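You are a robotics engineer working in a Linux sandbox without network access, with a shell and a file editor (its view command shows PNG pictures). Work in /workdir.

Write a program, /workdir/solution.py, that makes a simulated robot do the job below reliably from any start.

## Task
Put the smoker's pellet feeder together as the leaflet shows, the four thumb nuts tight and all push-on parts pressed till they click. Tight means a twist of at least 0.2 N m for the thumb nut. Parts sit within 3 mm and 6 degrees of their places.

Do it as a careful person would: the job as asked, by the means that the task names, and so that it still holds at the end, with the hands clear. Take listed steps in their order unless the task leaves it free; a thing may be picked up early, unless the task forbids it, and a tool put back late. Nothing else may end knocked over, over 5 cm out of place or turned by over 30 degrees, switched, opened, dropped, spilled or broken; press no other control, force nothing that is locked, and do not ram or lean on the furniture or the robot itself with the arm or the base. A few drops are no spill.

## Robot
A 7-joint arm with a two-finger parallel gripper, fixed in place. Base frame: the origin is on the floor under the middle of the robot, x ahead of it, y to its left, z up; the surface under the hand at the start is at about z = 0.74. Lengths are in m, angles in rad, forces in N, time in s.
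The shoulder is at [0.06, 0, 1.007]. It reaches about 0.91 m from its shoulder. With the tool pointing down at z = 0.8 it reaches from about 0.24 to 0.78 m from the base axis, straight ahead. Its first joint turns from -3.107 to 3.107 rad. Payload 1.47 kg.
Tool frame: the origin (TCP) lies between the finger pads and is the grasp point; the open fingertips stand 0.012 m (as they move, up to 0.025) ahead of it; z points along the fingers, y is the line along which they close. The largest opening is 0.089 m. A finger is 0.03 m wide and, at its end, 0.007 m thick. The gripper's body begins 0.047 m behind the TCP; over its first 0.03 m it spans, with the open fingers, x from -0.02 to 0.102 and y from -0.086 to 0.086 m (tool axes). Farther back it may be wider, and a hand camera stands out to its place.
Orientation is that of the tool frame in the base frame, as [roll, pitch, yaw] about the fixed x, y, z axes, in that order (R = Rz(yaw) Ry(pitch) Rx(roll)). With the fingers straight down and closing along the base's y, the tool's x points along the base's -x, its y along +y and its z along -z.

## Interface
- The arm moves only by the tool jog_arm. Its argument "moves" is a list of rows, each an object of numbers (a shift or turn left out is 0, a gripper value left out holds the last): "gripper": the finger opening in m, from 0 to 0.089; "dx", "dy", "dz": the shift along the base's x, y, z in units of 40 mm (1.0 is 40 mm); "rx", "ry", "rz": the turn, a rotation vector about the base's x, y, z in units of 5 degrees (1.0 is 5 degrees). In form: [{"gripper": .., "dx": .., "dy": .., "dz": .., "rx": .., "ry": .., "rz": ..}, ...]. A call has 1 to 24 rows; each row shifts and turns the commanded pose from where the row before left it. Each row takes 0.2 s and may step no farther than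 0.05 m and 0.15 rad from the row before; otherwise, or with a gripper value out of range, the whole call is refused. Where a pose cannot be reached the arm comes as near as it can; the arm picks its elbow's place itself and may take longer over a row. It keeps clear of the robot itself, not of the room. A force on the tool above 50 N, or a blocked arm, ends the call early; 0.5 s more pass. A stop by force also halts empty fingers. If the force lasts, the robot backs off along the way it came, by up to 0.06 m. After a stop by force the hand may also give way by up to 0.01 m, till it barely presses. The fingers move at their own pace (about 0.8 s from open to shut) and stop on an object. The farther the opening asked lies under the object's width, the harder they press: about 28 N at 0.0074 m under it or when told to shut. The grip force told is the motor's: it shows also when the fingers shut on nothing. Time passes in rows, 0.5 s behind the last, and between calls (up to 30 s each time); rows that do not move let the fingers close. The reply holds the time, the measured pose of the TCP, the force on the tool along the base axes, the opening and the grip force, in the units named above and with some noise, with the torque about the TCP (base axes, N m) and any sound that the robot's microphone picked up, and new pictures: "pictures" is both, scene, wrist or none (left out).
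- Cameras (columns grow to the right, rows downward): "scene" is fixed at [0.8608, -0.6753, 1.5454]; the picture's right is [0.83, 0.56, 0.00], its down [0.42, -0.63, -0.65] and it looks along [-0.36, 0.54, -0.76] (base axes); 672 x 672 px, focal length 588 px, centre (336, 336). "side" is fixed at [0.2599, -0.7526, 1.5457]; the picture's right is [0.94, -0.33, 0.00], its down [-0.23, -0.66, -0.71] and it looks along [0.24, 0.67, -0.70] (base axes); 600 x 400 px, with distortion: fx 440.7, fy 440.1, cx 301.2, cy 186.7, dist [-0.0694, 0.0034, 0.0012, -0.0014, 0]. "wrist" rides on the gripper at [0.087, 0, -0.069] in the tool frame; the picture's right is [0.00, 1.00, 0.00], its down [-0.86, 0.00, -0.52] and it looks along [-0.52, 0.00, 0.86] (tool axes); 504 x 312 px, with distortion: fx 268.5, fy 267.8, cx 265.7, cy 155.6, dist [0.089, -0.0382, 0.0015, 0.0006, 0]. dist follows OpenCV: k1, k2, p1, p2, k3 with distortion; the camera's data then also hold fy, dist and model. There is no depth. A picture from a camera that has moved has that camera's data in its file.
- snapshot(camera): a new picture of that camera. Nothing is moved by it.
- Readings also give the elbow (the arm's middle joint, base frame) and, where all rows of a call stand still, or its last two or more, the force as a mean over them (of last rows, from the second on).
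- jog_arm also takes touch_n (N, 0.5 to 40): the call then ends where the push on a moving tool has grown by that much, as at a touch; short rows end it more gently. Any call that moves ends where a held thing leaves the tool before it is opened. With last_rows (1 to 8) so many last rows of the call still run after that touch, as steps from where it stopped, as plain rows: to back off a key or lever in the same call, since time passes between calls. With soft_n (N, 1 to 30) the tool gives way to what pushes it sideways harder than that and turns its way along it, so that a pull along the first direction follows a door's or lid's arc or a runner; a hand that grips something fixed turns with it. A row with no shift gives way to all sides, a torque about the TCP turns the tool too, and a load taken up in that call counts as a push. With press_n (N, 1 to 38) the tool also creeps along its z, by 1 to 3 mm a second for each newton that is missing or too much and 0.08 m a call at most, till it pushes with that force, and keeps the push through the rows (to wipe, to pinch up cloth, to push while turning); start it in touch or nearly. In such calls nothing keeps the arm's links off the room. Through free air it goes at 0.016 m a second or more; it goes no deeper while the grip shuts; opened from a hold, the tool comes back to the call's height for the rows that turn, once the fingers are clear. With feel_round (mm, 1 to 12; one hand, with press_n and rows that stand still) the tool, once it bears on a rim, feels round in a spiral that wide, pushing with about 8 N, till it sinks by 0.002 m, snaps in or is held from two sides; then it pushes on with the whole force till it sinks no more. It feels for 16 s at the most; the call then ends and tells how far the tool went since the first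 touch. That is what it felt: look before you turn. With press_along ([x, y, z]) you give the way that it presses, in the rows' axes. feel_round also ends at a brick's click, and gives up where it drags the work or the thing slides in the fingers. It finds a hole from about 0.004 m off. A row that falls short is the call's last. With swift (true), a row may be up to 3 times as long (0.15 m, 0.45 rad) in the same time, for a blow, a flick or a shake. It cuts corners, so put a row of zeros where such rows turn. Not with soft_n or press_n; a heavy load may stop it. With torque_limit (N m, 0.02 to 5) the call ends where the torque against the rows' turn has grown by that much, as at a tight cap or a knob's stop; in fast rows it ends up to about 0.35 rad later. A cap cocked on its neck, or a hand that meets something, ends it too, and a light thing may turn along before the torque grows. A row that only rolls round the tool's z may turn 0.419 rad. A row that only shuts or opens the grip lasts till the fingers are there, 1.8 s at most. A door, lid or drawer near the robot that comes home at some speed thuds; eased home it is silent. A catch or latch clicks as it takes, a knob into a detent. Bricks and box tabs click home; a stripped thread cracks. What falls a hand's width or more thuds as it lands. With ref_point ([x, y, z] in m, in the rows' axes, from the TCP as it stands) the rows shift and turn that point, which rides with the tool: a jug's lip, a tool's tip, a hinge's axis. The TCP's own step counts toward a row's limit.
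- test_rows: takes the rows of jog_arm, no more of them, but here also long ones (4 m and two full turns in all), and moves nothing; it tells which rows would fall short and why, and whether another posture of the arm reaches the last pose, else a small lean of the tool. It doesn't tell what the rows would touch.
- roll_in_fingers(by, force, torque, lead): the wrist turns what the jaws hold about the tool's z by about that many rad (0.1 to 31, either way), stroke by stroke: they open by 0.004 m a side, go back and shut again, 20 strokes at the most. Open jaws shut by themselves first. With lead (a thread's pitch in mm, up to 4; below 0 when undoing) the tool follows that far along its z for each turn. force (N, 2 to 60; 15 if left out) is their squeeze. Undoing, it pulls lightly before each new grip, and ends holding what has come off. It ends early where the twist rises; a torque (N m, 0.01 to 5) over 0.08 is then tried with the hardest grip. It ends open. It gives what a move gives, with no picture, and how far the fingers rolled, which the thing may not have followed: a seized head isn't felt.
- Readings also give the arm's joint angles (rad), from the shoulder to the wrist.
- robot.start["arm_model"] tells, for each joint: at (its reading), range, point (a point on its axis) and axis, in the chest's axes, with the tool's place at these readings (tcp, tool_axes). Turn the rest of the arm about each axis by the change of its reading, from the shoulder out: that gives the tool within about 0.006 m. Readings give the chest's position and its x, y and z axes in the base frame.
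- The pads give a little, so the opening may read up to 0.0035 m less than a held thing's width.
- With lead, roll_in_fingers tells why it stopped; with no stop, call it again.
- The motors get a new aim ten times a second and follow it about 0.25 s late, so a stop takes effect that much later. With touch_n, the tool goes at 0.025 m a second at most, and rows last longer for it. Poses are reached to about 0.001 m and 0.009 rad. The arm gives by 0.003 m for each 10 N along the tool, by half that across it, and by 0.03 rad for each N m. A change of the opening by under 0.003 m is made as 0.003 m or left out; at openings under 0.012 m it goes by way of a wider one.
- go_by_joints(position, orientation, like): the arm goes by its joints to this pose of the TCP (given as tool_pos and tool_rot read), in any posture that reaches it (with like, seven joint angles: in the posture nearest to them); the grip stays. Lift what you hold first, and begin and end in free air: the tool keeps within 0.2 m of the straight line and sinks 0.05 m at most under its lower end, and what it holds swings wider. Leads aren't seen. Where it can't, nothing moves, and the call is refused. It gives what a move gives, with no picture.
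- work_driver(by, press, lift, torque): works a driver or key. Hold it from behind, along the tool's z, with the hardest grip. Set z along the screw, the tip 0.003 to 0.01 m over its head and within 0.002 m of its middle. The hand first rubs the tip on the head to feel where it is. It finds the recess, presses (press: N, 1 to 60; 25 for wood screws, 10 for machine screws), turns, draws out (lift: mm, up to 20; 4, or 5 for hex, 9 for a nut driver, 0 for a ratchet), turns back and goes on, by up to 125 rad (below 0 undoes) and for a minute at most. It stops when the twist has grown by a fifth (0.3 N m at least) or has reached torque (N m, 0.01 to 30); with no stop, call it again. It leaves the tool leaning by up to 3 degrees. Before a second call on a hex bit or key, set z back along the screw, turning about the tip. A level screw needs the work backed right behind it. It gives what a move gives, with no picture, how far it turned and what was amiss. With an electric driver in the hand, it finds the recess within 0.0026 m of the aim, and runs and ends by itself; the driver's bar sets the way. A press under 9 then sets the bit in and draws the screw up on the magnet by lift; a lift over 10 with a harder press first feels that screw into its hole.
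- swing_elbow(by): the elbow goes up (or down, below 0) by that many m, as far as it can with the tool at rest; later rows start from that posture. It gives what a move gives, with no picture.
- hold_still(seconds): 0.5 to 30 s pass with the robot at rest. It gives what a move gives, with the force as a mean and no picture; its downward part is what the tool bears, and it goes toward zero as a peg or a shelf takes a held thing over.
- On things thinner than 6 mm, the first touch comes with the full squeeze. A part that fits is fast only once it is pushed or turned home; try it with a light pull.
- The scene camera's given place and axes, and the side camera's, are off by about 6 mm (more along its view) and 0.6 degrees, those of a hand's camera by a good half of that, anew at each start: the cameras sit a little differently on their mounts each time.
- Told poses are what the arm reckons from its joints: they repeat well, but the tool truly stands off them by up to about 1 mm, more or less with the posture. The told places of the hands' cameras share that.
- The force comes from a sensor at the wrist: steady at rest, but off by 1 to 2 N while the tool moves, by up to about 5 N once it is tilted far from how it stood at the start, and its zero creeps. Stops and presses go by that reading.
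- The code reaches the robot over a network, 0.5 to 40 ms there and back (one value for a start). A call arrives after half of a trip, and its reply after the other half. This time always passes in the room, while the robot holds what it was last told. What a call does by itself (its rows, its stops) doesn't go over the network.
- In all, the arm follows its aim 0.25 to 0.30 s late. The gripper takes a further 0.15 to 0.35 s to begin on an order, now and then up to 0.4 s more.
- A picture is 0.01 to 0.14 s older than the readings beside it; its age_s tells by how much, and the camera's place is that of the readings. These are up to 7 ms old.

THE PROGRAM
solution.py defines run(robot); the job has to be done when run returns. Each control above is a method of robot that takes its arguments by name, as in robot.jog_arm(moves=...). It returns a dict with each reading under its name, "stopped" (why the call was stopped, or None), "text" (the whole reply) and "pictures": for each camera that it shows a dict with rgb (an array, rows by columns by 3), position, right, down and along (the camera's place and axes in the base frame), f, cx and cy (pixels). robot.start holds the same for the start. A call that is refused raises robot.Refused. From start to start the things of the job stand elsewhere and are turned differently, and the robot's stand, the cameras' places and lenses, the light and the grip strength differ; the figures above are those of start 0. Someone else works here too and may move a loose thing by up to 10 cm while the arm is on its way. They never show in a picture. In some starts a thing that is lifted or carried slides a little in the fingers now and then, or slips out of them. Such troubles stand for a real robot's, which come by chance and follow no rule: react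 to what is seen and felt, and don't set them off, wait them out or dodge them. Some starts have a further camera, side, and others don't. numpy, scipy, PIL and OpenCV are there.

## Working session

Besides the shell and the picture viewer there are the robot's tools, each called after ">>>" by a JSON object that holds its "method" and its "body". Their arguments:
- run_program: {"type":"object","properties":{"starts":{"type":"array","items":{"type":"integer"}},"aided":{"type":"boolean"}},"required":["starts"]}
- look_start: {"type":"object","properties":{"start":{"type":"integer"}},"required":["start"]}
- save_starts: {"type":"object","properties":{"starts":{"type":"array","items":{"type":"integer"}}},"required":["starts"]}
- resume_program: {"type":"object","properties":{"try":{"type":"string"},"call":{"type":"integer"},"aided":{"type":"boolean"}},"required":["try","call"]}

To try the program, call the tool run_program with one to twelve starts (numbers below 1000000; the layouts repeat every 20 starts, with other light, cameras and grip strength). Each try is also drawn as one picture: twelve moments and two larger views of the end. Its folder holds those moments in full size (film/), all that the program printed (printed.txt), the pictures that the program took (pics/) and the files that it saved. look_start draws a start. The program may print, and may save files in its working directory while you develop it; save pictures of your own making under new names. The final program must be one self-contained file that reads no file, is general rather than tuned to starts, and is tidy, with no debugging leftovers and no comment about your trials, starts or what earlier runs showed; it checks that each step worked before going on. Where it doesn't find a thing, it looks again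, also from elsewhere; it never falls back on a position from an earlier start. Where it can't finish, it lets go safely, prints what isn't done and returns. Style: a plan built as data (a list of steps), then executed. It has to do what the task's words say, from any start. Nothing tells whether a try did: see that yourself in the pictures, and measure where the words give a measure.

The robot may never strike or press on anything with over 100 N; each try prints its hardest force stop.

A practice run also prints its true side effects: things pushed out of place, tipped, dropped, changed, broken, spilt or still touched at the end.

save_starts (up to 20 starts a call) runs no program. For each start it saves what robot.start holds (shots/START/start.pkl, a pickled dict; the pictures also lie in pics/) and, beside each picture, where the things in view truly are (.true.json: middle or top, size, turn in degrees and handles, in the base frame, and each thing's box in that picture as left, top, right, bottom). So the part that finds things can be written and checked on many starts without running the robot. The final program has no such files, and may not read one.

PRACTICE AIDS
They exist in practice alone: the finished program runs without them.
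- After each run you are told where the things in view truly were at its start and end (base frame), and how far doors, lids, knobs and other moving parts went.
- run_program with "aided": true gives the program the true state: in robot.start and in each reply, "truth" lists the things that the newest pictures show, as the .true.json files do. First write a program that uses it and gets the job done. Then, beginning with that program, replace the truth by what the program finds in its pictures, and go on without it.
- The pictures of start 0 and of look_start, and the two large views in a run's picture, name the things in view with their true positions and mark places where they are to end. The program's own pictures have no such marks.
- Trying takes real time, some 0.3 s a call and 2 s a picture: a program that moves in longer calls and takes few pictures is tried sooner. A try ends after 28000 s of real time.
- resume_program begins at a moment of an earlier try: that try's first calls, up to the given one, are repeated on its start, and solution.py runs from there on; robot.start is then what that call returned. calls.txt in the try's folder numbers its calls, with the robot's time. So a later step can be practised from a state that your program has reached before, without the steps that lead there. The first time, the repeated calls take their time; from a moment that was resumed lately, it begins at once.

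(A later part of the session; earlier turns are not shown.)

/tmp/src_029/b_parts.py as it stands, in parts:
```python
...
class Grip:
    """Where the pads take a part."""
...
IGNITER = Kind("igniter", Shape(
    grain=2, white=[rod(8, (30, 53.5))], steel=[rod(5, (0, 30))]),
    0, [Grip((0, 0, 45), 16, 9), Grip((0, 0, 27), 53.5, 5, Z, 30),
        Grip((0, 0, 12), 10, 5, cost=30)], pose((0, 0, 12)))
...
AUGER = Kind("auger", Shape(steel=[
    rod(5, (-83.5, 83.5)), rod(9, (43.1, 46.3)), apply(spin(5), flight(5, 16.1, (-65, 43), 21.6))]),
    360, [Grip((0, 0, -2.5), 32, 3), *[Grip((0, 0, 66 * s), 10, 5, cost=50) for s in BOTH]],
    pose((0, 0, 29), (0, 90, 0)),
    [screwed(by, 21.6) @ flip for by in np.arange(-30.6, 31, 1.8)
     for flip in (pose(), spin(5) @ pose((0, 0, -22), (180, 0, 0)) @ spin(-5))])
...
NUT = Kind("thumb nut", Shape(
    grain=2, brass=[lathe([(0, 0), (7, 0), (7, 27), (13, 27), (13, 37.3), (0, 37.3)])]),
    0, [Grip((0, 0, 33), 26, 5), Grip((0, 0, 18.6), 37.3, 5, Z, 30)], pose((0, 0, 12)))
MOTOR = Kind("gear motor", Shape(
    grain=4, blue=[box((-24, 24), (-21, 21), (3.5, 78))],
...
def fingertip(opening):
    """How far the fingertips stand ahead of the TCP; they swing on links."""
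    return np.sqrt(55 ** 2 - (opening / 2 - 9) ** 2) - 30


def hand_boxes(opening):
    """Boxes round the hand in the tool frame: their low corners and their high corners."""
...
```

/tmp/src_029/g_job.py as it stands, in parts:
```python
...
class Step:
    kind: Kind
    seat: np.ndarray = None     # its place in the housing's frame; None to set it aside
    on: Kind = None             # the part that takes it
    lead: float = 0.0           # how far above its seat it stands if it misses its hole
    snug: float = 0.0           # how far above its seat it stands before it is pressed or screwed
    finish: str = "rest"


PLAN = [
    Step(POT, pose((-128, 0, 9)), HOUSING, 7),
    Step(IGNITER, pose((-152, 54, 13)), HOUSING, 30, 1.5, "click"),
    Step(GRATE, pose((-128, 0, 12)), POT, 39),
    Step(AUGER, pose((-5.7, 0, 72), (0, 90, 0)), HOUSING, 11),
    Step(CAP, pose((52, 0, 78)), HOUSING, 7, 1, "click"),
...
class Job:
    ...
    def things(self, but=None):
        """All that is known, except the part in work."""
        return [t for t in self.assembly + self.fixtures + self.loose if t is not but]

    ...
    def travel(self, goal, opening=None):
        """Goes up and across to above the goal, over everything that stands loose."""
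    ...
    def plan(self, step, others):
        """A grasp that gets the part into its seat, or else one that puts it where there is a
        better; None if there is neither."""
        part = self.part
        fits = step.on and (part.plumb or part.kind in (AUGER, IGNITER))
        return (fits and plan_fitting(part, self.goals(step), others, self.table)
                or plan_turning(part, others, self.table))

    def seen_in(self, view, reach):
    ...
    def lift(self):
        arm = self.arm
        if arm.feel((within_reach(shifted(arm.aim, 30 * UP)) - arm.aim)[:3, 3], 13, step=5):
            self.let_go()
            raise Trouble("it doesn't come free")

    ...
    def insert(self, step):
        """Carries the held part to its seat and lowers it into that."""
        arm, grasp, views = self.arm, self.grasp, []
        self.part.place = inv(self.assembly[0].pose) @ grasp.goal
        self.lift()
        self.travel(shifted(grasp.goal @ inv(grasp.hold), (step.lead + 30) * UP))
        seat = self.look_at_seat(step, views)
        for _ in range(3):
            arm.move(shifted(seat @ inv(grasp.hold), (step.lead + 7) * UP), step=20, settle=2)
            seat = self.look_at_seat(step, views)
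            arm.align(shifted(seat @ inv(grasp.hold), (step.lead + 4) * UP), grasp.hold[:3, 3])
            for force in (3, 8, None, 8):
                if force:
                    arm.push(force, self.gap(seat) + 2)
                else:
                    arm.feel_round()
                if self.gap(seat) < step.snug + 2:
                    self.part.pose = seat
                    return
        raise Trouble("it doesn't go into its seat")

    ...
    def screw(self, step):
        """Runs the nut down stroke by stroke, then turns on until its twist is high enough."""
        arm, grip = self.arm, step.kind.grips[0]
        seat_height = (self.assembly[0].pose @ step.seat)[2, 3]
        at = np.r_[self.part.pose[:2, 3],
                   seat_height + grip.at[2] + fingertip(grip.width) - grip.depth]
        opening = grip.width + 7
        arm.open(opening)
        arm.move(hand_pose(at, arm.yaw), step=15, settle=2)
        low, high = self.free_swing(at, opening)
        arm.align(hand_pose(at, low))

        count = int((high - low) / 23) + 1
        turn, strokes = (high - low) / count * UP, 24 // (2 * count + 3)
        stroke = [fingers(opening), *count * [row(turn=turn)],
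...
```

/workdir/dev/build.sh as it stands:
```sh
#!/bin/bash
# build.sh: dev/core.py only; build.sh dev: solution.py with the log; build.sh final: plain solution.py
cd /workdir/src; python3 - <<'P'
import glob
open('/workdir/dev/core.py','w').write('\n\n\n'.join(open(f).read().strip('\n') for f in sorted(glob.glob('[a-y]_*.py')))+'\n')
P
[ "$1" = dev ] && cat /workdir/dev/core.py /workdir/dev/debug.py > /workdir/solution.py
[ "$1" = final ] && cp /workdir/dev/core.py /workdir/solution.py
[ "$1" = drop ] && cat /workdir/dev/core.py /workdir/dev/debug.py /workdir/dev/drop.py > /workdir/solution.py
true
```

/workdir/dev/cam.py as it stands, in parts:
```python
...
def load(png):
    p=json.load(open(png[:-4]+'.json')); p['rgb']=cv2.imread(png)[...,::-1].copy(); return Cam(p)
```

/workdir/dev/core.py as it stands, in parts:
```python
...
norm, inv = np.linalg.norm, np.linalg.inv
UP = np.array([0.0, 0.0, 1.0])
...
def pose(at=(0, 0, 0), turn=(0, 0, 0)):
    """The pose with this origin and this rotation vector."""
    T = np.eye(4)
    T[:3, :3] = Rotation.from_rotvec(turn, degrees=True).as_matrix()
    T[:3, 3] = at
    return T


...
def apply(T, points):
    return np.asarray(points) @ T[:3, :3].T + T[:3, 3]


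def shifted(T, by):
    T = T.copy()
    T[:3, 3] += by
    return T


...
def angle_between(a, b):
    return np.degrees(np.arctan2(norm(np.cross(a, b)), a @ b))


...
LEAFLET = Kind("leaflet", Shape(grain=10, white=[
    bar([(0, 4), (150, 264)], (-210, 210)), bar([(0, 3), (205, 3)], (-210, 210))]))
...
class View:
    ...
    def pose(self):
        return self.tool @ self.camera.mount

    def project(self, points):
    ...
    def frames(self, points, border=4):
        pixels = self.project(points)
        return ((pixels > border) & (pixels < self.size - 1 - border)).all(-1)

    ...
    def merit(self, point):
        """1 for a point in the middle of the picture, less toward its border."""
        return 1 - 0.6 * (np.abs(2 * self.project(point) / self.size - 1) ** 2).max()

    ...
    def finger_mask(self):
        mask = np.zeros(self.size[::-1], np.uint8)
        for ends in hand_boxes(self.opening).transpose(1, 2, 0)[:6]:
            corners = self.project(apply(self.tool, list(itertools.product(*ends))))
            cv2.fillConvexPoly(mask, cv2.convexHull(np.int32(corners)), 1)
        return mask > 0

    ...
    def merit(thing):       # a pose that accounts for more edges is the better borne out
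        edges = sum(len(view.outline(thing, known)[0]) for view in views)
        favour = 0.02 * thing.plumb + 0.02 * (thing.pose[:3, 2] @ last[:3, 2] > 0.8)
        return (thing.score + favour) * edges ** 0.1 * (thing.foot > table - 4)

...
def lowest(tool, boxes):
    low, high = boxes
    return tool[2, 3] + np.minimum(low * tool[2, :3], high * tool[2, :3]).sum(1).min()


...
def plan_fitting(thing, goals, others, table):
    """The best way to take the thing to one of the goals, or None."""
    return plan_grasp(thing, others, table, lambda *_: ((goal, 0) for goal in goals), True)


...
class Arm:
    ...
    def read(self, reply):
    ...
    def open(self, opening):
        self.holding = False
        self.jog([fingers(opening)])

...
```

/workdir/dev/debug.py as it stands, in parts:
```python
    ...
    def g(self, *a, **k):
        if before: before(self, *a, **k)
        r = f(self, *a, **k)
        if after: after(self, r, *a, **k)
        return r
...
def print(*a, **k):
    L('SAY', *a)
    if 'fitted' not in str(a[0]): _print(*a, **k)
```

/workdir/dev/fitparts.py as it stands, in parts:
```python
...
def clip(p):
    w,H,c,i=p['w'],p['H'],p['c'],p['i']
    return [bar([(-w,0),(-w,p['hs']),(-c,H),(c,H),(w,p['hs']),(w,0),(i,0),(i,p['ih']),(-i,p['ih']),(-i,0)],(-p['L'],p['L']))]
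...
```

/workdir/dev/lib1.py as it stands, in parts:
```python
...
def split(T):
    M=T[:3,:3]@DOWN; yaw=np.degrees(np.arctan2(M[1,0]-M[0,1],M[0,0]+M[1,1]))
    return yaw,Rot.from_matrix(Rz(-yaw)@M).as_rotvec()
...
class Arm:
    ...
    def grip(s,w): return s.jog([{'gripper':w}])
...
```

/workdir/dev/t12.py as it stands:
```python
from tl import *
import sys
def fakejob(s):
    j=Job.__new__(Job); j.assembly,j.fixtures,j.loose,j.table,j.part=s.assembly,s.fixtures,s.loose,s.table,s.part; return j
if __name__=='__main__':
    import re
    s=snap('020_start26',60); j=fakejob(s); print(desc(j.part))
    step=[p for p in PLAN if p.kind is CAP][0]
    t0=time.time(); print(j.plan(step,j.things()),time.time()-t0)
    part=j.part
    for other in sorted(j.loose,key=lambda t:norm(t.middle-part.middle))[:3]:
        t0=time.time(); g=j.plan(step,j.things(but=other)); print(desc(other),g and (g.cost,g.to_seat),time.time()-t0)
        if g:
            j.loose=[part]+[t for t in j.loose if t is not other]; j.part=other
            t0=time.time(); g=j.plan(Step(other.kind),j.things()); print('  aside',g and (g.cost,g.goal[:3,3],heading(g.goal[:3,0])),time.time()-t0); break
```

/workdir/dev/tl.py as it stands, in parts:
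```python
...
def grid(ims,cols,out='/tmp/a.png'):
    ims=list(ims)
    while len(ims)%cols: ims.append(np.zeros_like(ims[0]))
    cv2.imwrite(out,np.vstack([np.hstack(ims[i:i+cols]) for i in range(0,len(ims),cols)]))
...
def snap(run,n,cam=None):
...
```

```bash
cd /workdir && python3 - <<'E'
p='src/b_parts.py'; s=open(p).read()
old='''    0, [Grip((0, 0, 33), 26, 5), Grip((0, 0, 18.6), 37.3, 5, Z, 30)], pose((0, 0, 12)))
'''
new='''    0, [Grip((0, 0, 33), 26, 11.6), Grip((0, 0, 33), 26, 5, cost=10),
        Grip((0, 0, 18.6), 37.3, 5, Z, 30)], pose((0, 0, 12)))
'''
assert old in s; open(p,'w').write(s.replace(old,new))
p='src/g_job.py'; s=open(p).read()
def rep(old,new):
    global s
    assert s.count(old)==1,(old,s.count(old)); s=s.replace(old,new)
rep('''    finish: str = "rest"

''','''    finish: str = "rest"

    @property
    def left_above(self):
        """How far above its seat the part is when the hand is lowest."""
        return self.snug * UP * (self.finish == "screw")

''')
rep('''        fits = step.on and (part.plumb or part.kind in (AUGER, IGNITER))
        return (fits and plan_fitting(part, self.goals(step), others, self.table)
''','''        fits = step.on and (part.plumb or part.kind in (AUGER, IGNITER))
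        goals = [shifted(goal, step.left_above) for goal in self.goals(step)]
        return (fits and plan_fitting(part, goals, others, self.table)
''')
rep('''        self.part.place = inv(self.assembly[0].pose) @ grasp.goal
        self.lift()
        self.travel(shifted(grasp.goal @ inv(grasp.hold), (step.lead + 30) * UP))
''','''        seat = shifted(grasp.goal, -step.left_above)
        self.part.place = inv(self.assembly[0].pose) @ seat
        self.lift()
        self.travel(shifted(seat @ inv(grasp.hold), (step.lead + 30) * UP))
''')
rep('''        seat_height = (self.assembly[0].pose @ step.seat)[2, 3]
        at = np.r_[self.part.pose[:2, 3],
                   seat_height + grip.at[2] + fingertip(grip.width) - grip.depth]
''','''        foot = (self.assembly[0].pose @ step.seat)[2, 3] + step.snug
        at = np.r_[self.part.pose[:2, 3], foot + grip.at[2] + fingertip(grip.width) - grip.depth]
''')
open(p,'w').write(s)
E
dev/build.sh; cat > dev/t39.py <<'E'
from t12 import *
import re,os
k=int(sys.argv[1])
for i,f in enumerate(sorted(glob.glob('/workdir/runs/029_start*/log.txt')+glob.glob('/workdir/runs/028_start6[5-9]/log.txt'))):
    if i%2!=k: continue
    R=f.split('/')[-2]; idx=-1; out=R; first=False
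    for l in open(f):
        if l.startswith('STEP'): idx+=1; first=True
        m=re.match(r'  look (\d+)',l)
        if m and first:
            first=False
            if PLAN[idx].kind is NUT:
                s=snap(R,int(m.group(1))); j=fakejob(s); g=j.plan(PLAN[idx],j.things())
                tool=j.part.pose@inv(g.hold)
                out+=' | c%.0f tip%.0f x%.0f lean%.0f o%.0f'%(g.cost,lowest(tool,hand_boxes(26))-j.part.pose[2,3],(inv(tool)@apply(j.part.pose,(0,0,33)).tolist().__add__([1]))[0],angle_between(tool[:3,2],-UP),g.opening)
    print(out,flush=True)
E
(dev/r t39.py 0 > /tmp/c1.txt 2>&1 &); dev/r t39.py 1; sleep 15; cat /tmp/c1.txt
```

```text
028_start66 | c10 tip21 x0 lean0 o40 | c10 tip21 x-0 lean0 o40 | c9 tip21 x-0 lean0 o40 | c6 tip21 x0 lean0 o40
028_start68 | c10 tip21 x-0 lean0 o40 | c9 tip21 x-0 lean0 o40 | c9 tip21 x0 lean0 o40 | c7 tip21 x0 lean0 o40
029_start72 | c10 tip21 x-0 lean0 o40 | c9 tip21 x-0 lean0 o40 | c9 tip21 x0 lean0 o40 | c6 tip21 x-0 lean0 o40
029_start74 | c10 tip21 x-0 lean0 o40 | c10 tip21 x0 lean0 o40 | c9 tip21 x0 lean0 o40 | c6 tip21 x-0 lean0 o40
029_start76 | c10 tip21 x0 lean0 o40 | c8 tip21 x-0 lean0 o40 | c9 tip21 x0 lean0 o40 | c6 tip21 x0 lean0 o40
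029_start78 | c10 tip21 x0 lean0 o40 | c9 tip21 x0 lean0 o40 | c9 tip21 x0 lean0 o40 | c6 tip21 x-0 lean0 o40
029_start80 | c10 tip21 x-0 lean0 o40 | c9 tip21 x-0 lean0 o40 | c9 tip21 x-0 lean0 o40 | c6 tip21 x0 lean0 o40
029_start82 | c10 tip21 x-0 lean0 o40 | c8 tip21 x-0 lean0 o40 | c9 tip21 x0 lean0 o40 | c6 tip21 x0 lean0 o40
028_start65 | c9 tip21 x0 lean0 o40 | c9 tip21 x-0 lean0 o40 | c9 tip21 x0 lean0 o40 | c6 tip21 x-0 lean0 o40
028_start67 | c10 tip21 x0 lean0 o40 | c8 tip21 x0 lean0 o40 | c9 tip21 x0 lean0 o40 | c6 tip21 x0 lean0 o40
028_start69 | c10 tip21 x-0 lean0 o40 | c9 tip21 x0 lean0 o40 | c9 tip21 x0 lean0 o40 | c6 tip21 x0 lean0 o40
029_start73 | c10 tip21 x0 lean0 o40 | c9 tip21 x-0 lean0 o40 | c9 tip21 x0 lean0 o40 | c7 tip21 x0 lean0 o40
029_start75 | c9 tip21 x0 lean0 o40 | c9 tip21 x-0 lean0 o40 | c10 tip21 x0 lean0 o40 | c5 tip21 x0 lean0 o40
029_start77 | c10 tip21 x-0 lean0 o40 | c10 tip21 x-0 lean0 o40 | c9 tip21 x0 lean0 o40 | c6 tip21 x0 lean0 o40
029_start79 | c10 tip21 x0 lean0 o40 | c9 tip21 x0 lean0 o40 | c9 tip21 x0 lean0 o40 | c7 tip21 x0 lean0 o40
029_start81 | c9 tip21 x0 lean0 o40 | c9 tip21 x0 lean0 o40 | c9 tip21 x0 lean0 o40 | c6 tip21 x-0 lean0 o40
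029_start83 | c10 tip21 x-0 lean0 o40 | c9 tip21 x0 lean0 o40 | c9 tip21 x0 lean0 o40 | c7 tip21 x0 lean0 o40
```

```bash
cd /workdir && cat dev/t20.py | head -40; cat > dev/t40.py <<'E'
from tl import *
ims=[]
for R in ('029_start72','029_start77','028_start65','029_start83'):
    best=None
    s=snap(R,17); leaf=[t for t in s.fixtures if t.kind is LEAFLET][0]
    u,v=np.meshgrid(np.linspace(210,-210,640)[::-1],np.linspace(1,0,460))
    P=apply(leaf.pose,np.dstack([u,150*v,4+260*v]))
    acc=np.zeros((460,640,3)); W=np.zeros((460,640))+1e-9
    for n in range(1,11):
        w=snap(R,n,s.cam).view; px=w.project(P).astype(np.float32)
        ok=w.frames(P)&(cv2.remap(w.finger_mask().astype(np.float32),px,None,1)<0.01)
        wt=ok*(1/norm(P-w.pose[:3,3],axis=2)*300)**12*w.merit(P.reshape(-1,3).mean(0)).clip(0.05)**4
        im=cv2.remap(w.rgb,px,None,cv2.INTER_CUBIC); up=wt>W; acc[up]=im[up]; W=np.maximum(W,wt)
    ims.append(acc[...,::-1].clip(0,255).astype(np.uint8))
grid(ims,2)
E
dev/r t40.py
```

```text
# offline: how many turning steps each resting pose needs till it can be fitted
from t12 import *
s=snap('020_start12',12); j=fakejob(s); j.loose=[]; j.fixtures=[t for t in j.fixtures if t.kind is LEAFLET]
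kinds=[k for k in KINDS if len(sys.argv)<2 or k.name.split()[-1] in sys.argv[1:]]
for kind in kinds:
    step=next(p for p in PLAN if p.kind is kind)
    for rest in kind.rests:
        out=[]
        for yaw in (10,130):
            j.part=Thing(kind,pose((480,300,j.table))@spin(yaw)@rest); o='%.0f'%j.part.lean; t0=time.time()
            for _ in range(4):
                g=j.plan(step,j.things())
                if not g: o+=' NONE'; break
                if g.to_seat: o+=' seat'; break
                left=j.part.at(g.goal); fall=left.foot-j.table; l=left.lean
                ax=(g.goal@inv(g.hold))[:3,1]; hh=lambda a: -left.at(turned(left.pose,ax*a,left.middle)).foot; a=0
                while min(hh(a+.5),hh(a-.5))<hh(a): a+=.5 if hh(a+.5)<hh(a-.5) else -.5
                left=left.at(turned(left.pose,ax*a,left.middle)); tgt=left.lean
                j.part=left.at(shifted(left.pose,(j.table-left.foot)*UP)); o+=' >%.0f(%.0f,f%.0f,w%.0f)'%(tgt,l,fall,g.width)
            out.append(o+' %.0fs'%(time.time()-t0))
        print('%-8s'%kind.name.split()[-1],' | '.join(out),flush=True)
```

View /tmp/a.png

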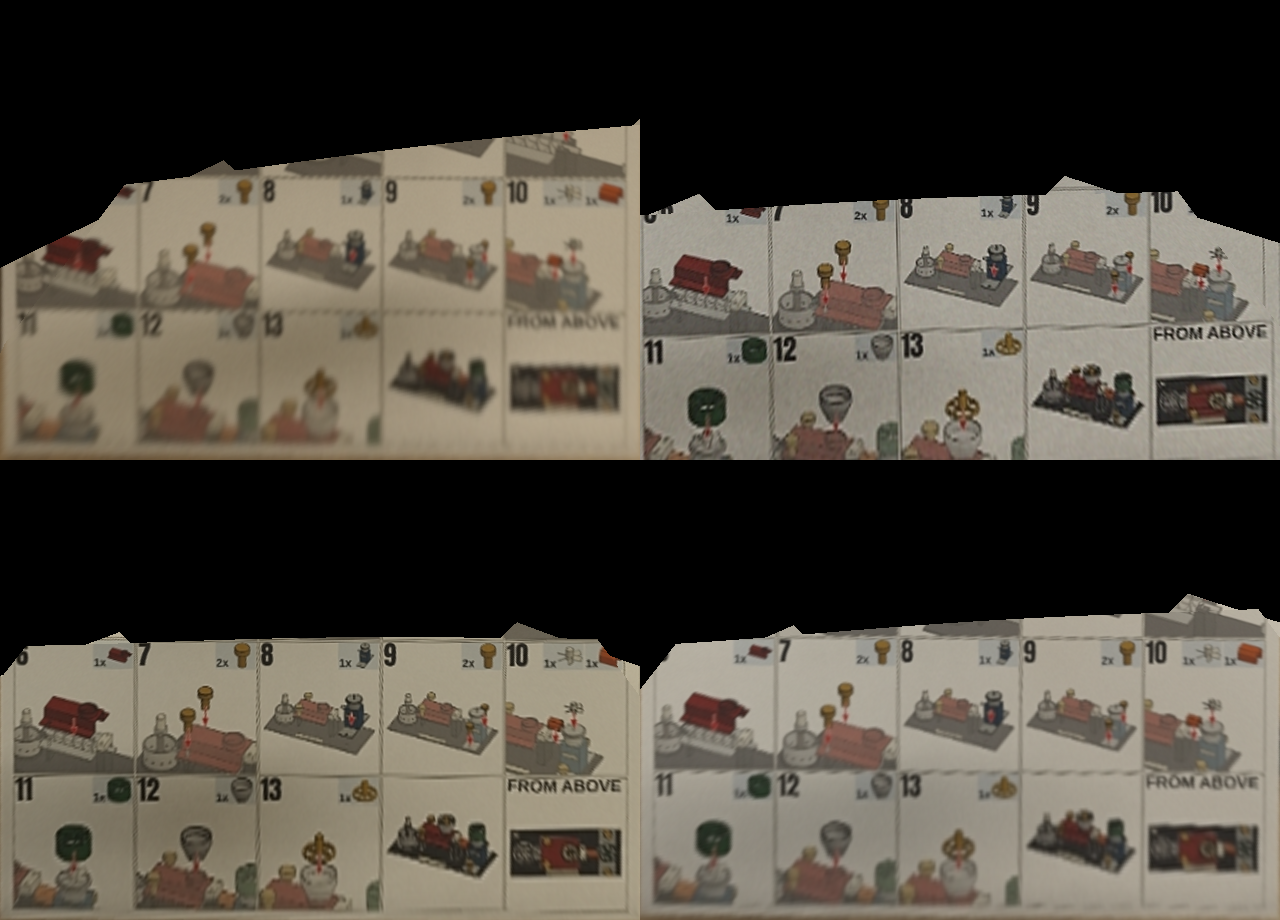

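```bash
cd /workdir && dev/r t20.py nut pot; ls runs/029_start76/pics | head -5; ls runs/029_start7{4,6,9}/pics/*scene.png runs/029_start8{0,3}/pics/*scene.png | head; cat > dev/t41.py <<'E'
from tl import *
import json
ims=[]
for R in ('029_start74','029_start76','029_start79','029_start83'):
    s=snap(R,17); leaf=[t for t in s.fixtures if t.kind is LEAFLET][0]
    f=sorted(glob.glob('/workdir/runs/%s/pics/*scene.png'%R))[0]; im=cv2.imread(f)
    try: c=json.load(open(f[:-3]+'json'))
    except Exception as e: c=json.load(open('/workdir/start0/pics/000_scene.json'))
    u,v=np.meshgrid(np.linspace(-230,230,640),np.linspace(1.25,0.5,340))
    P=apply(leaf.pose,np.dstack([u,150*v,4+260*v]))/1e3-c['position']
    z=P@c['along']; px=np.dstack([P@c['right']/z*c['f']+c['cx'],P@c['down']/z*c['f']+c['cy']]).astype(np.float32)
    ims.append(cv2.remap(im,px,None,cv2.INTER_CUBIC))
grid(ims,2)
E
dev/r t41.py
```

```text
pot      0 seat 0s | 0 seat 0s
pot      180 >90(90,f0,w60) >0(10,f0,w60) seat 33s | 180 >90(90,f0,w60) >0(10,f0,w60) seat 32s
pot      90 >0(0,f0,w60) seat 2s | 90 >0(0,f0,w60) seat 1s
nut      78 >0(2,f0,w26) seat 4s | 78 >0(2,f0,w26) seat 4s
nut      180 >78(100,f0,w26) >0(2,f0,w26) seat 71s | 180 >78(100,f0,w26) >0(8,f0,w26) seat 75s
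nut      0 seat 0s | 0 seat 0s
000_scene.json
000_scene.png
000_side.json
000_side.png
000_wrist.json
runs/029_start74/pics/000_scene.png
runs/029_start74/pics/289_scene.png
runs/029_start74/pics/368_scene.png
runs/029_start76/pics/000_scene.png
runs/029_start76/pics/115_scene.png
runs/029_start76/pics/256_scene.png
runs/029_start76/pics/289_scene.png
runs/029_start79/pics/000_scene.png
runs/029_start79/pics/361_scene.png
runs/029_start79/pics/389_scene.png
```

View /tmp/a.png

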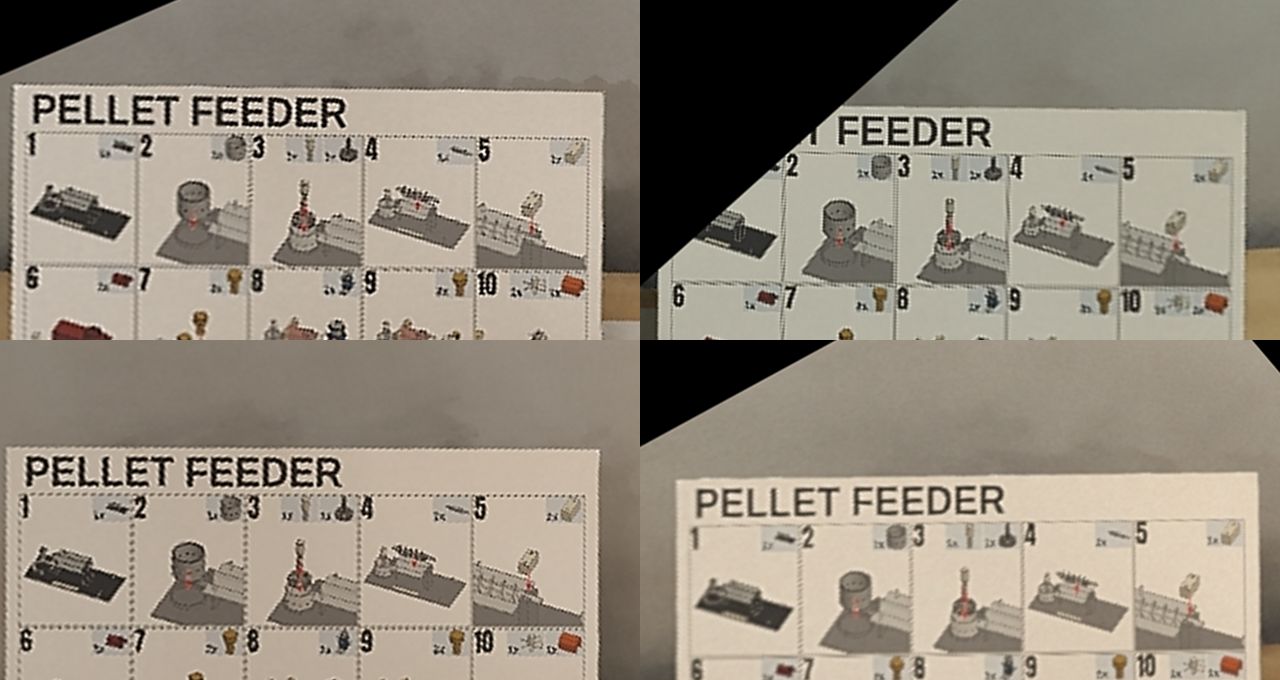

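```bash
cd /workdir && sed -n 175,180p runs/029_start73/calls.txt | cut -c1-300; dev/build.sh dev && awk 'length>100' dev/core.py; cp -r src /tmp/src_030
```

```text
175 353.3 s jog_arm
176 354.5 s jog_arm
177 355.7 s jog_arm
178 357.5 s jog_arm
179 357.5 s snapshot
180 363.6 s jog_arm
```

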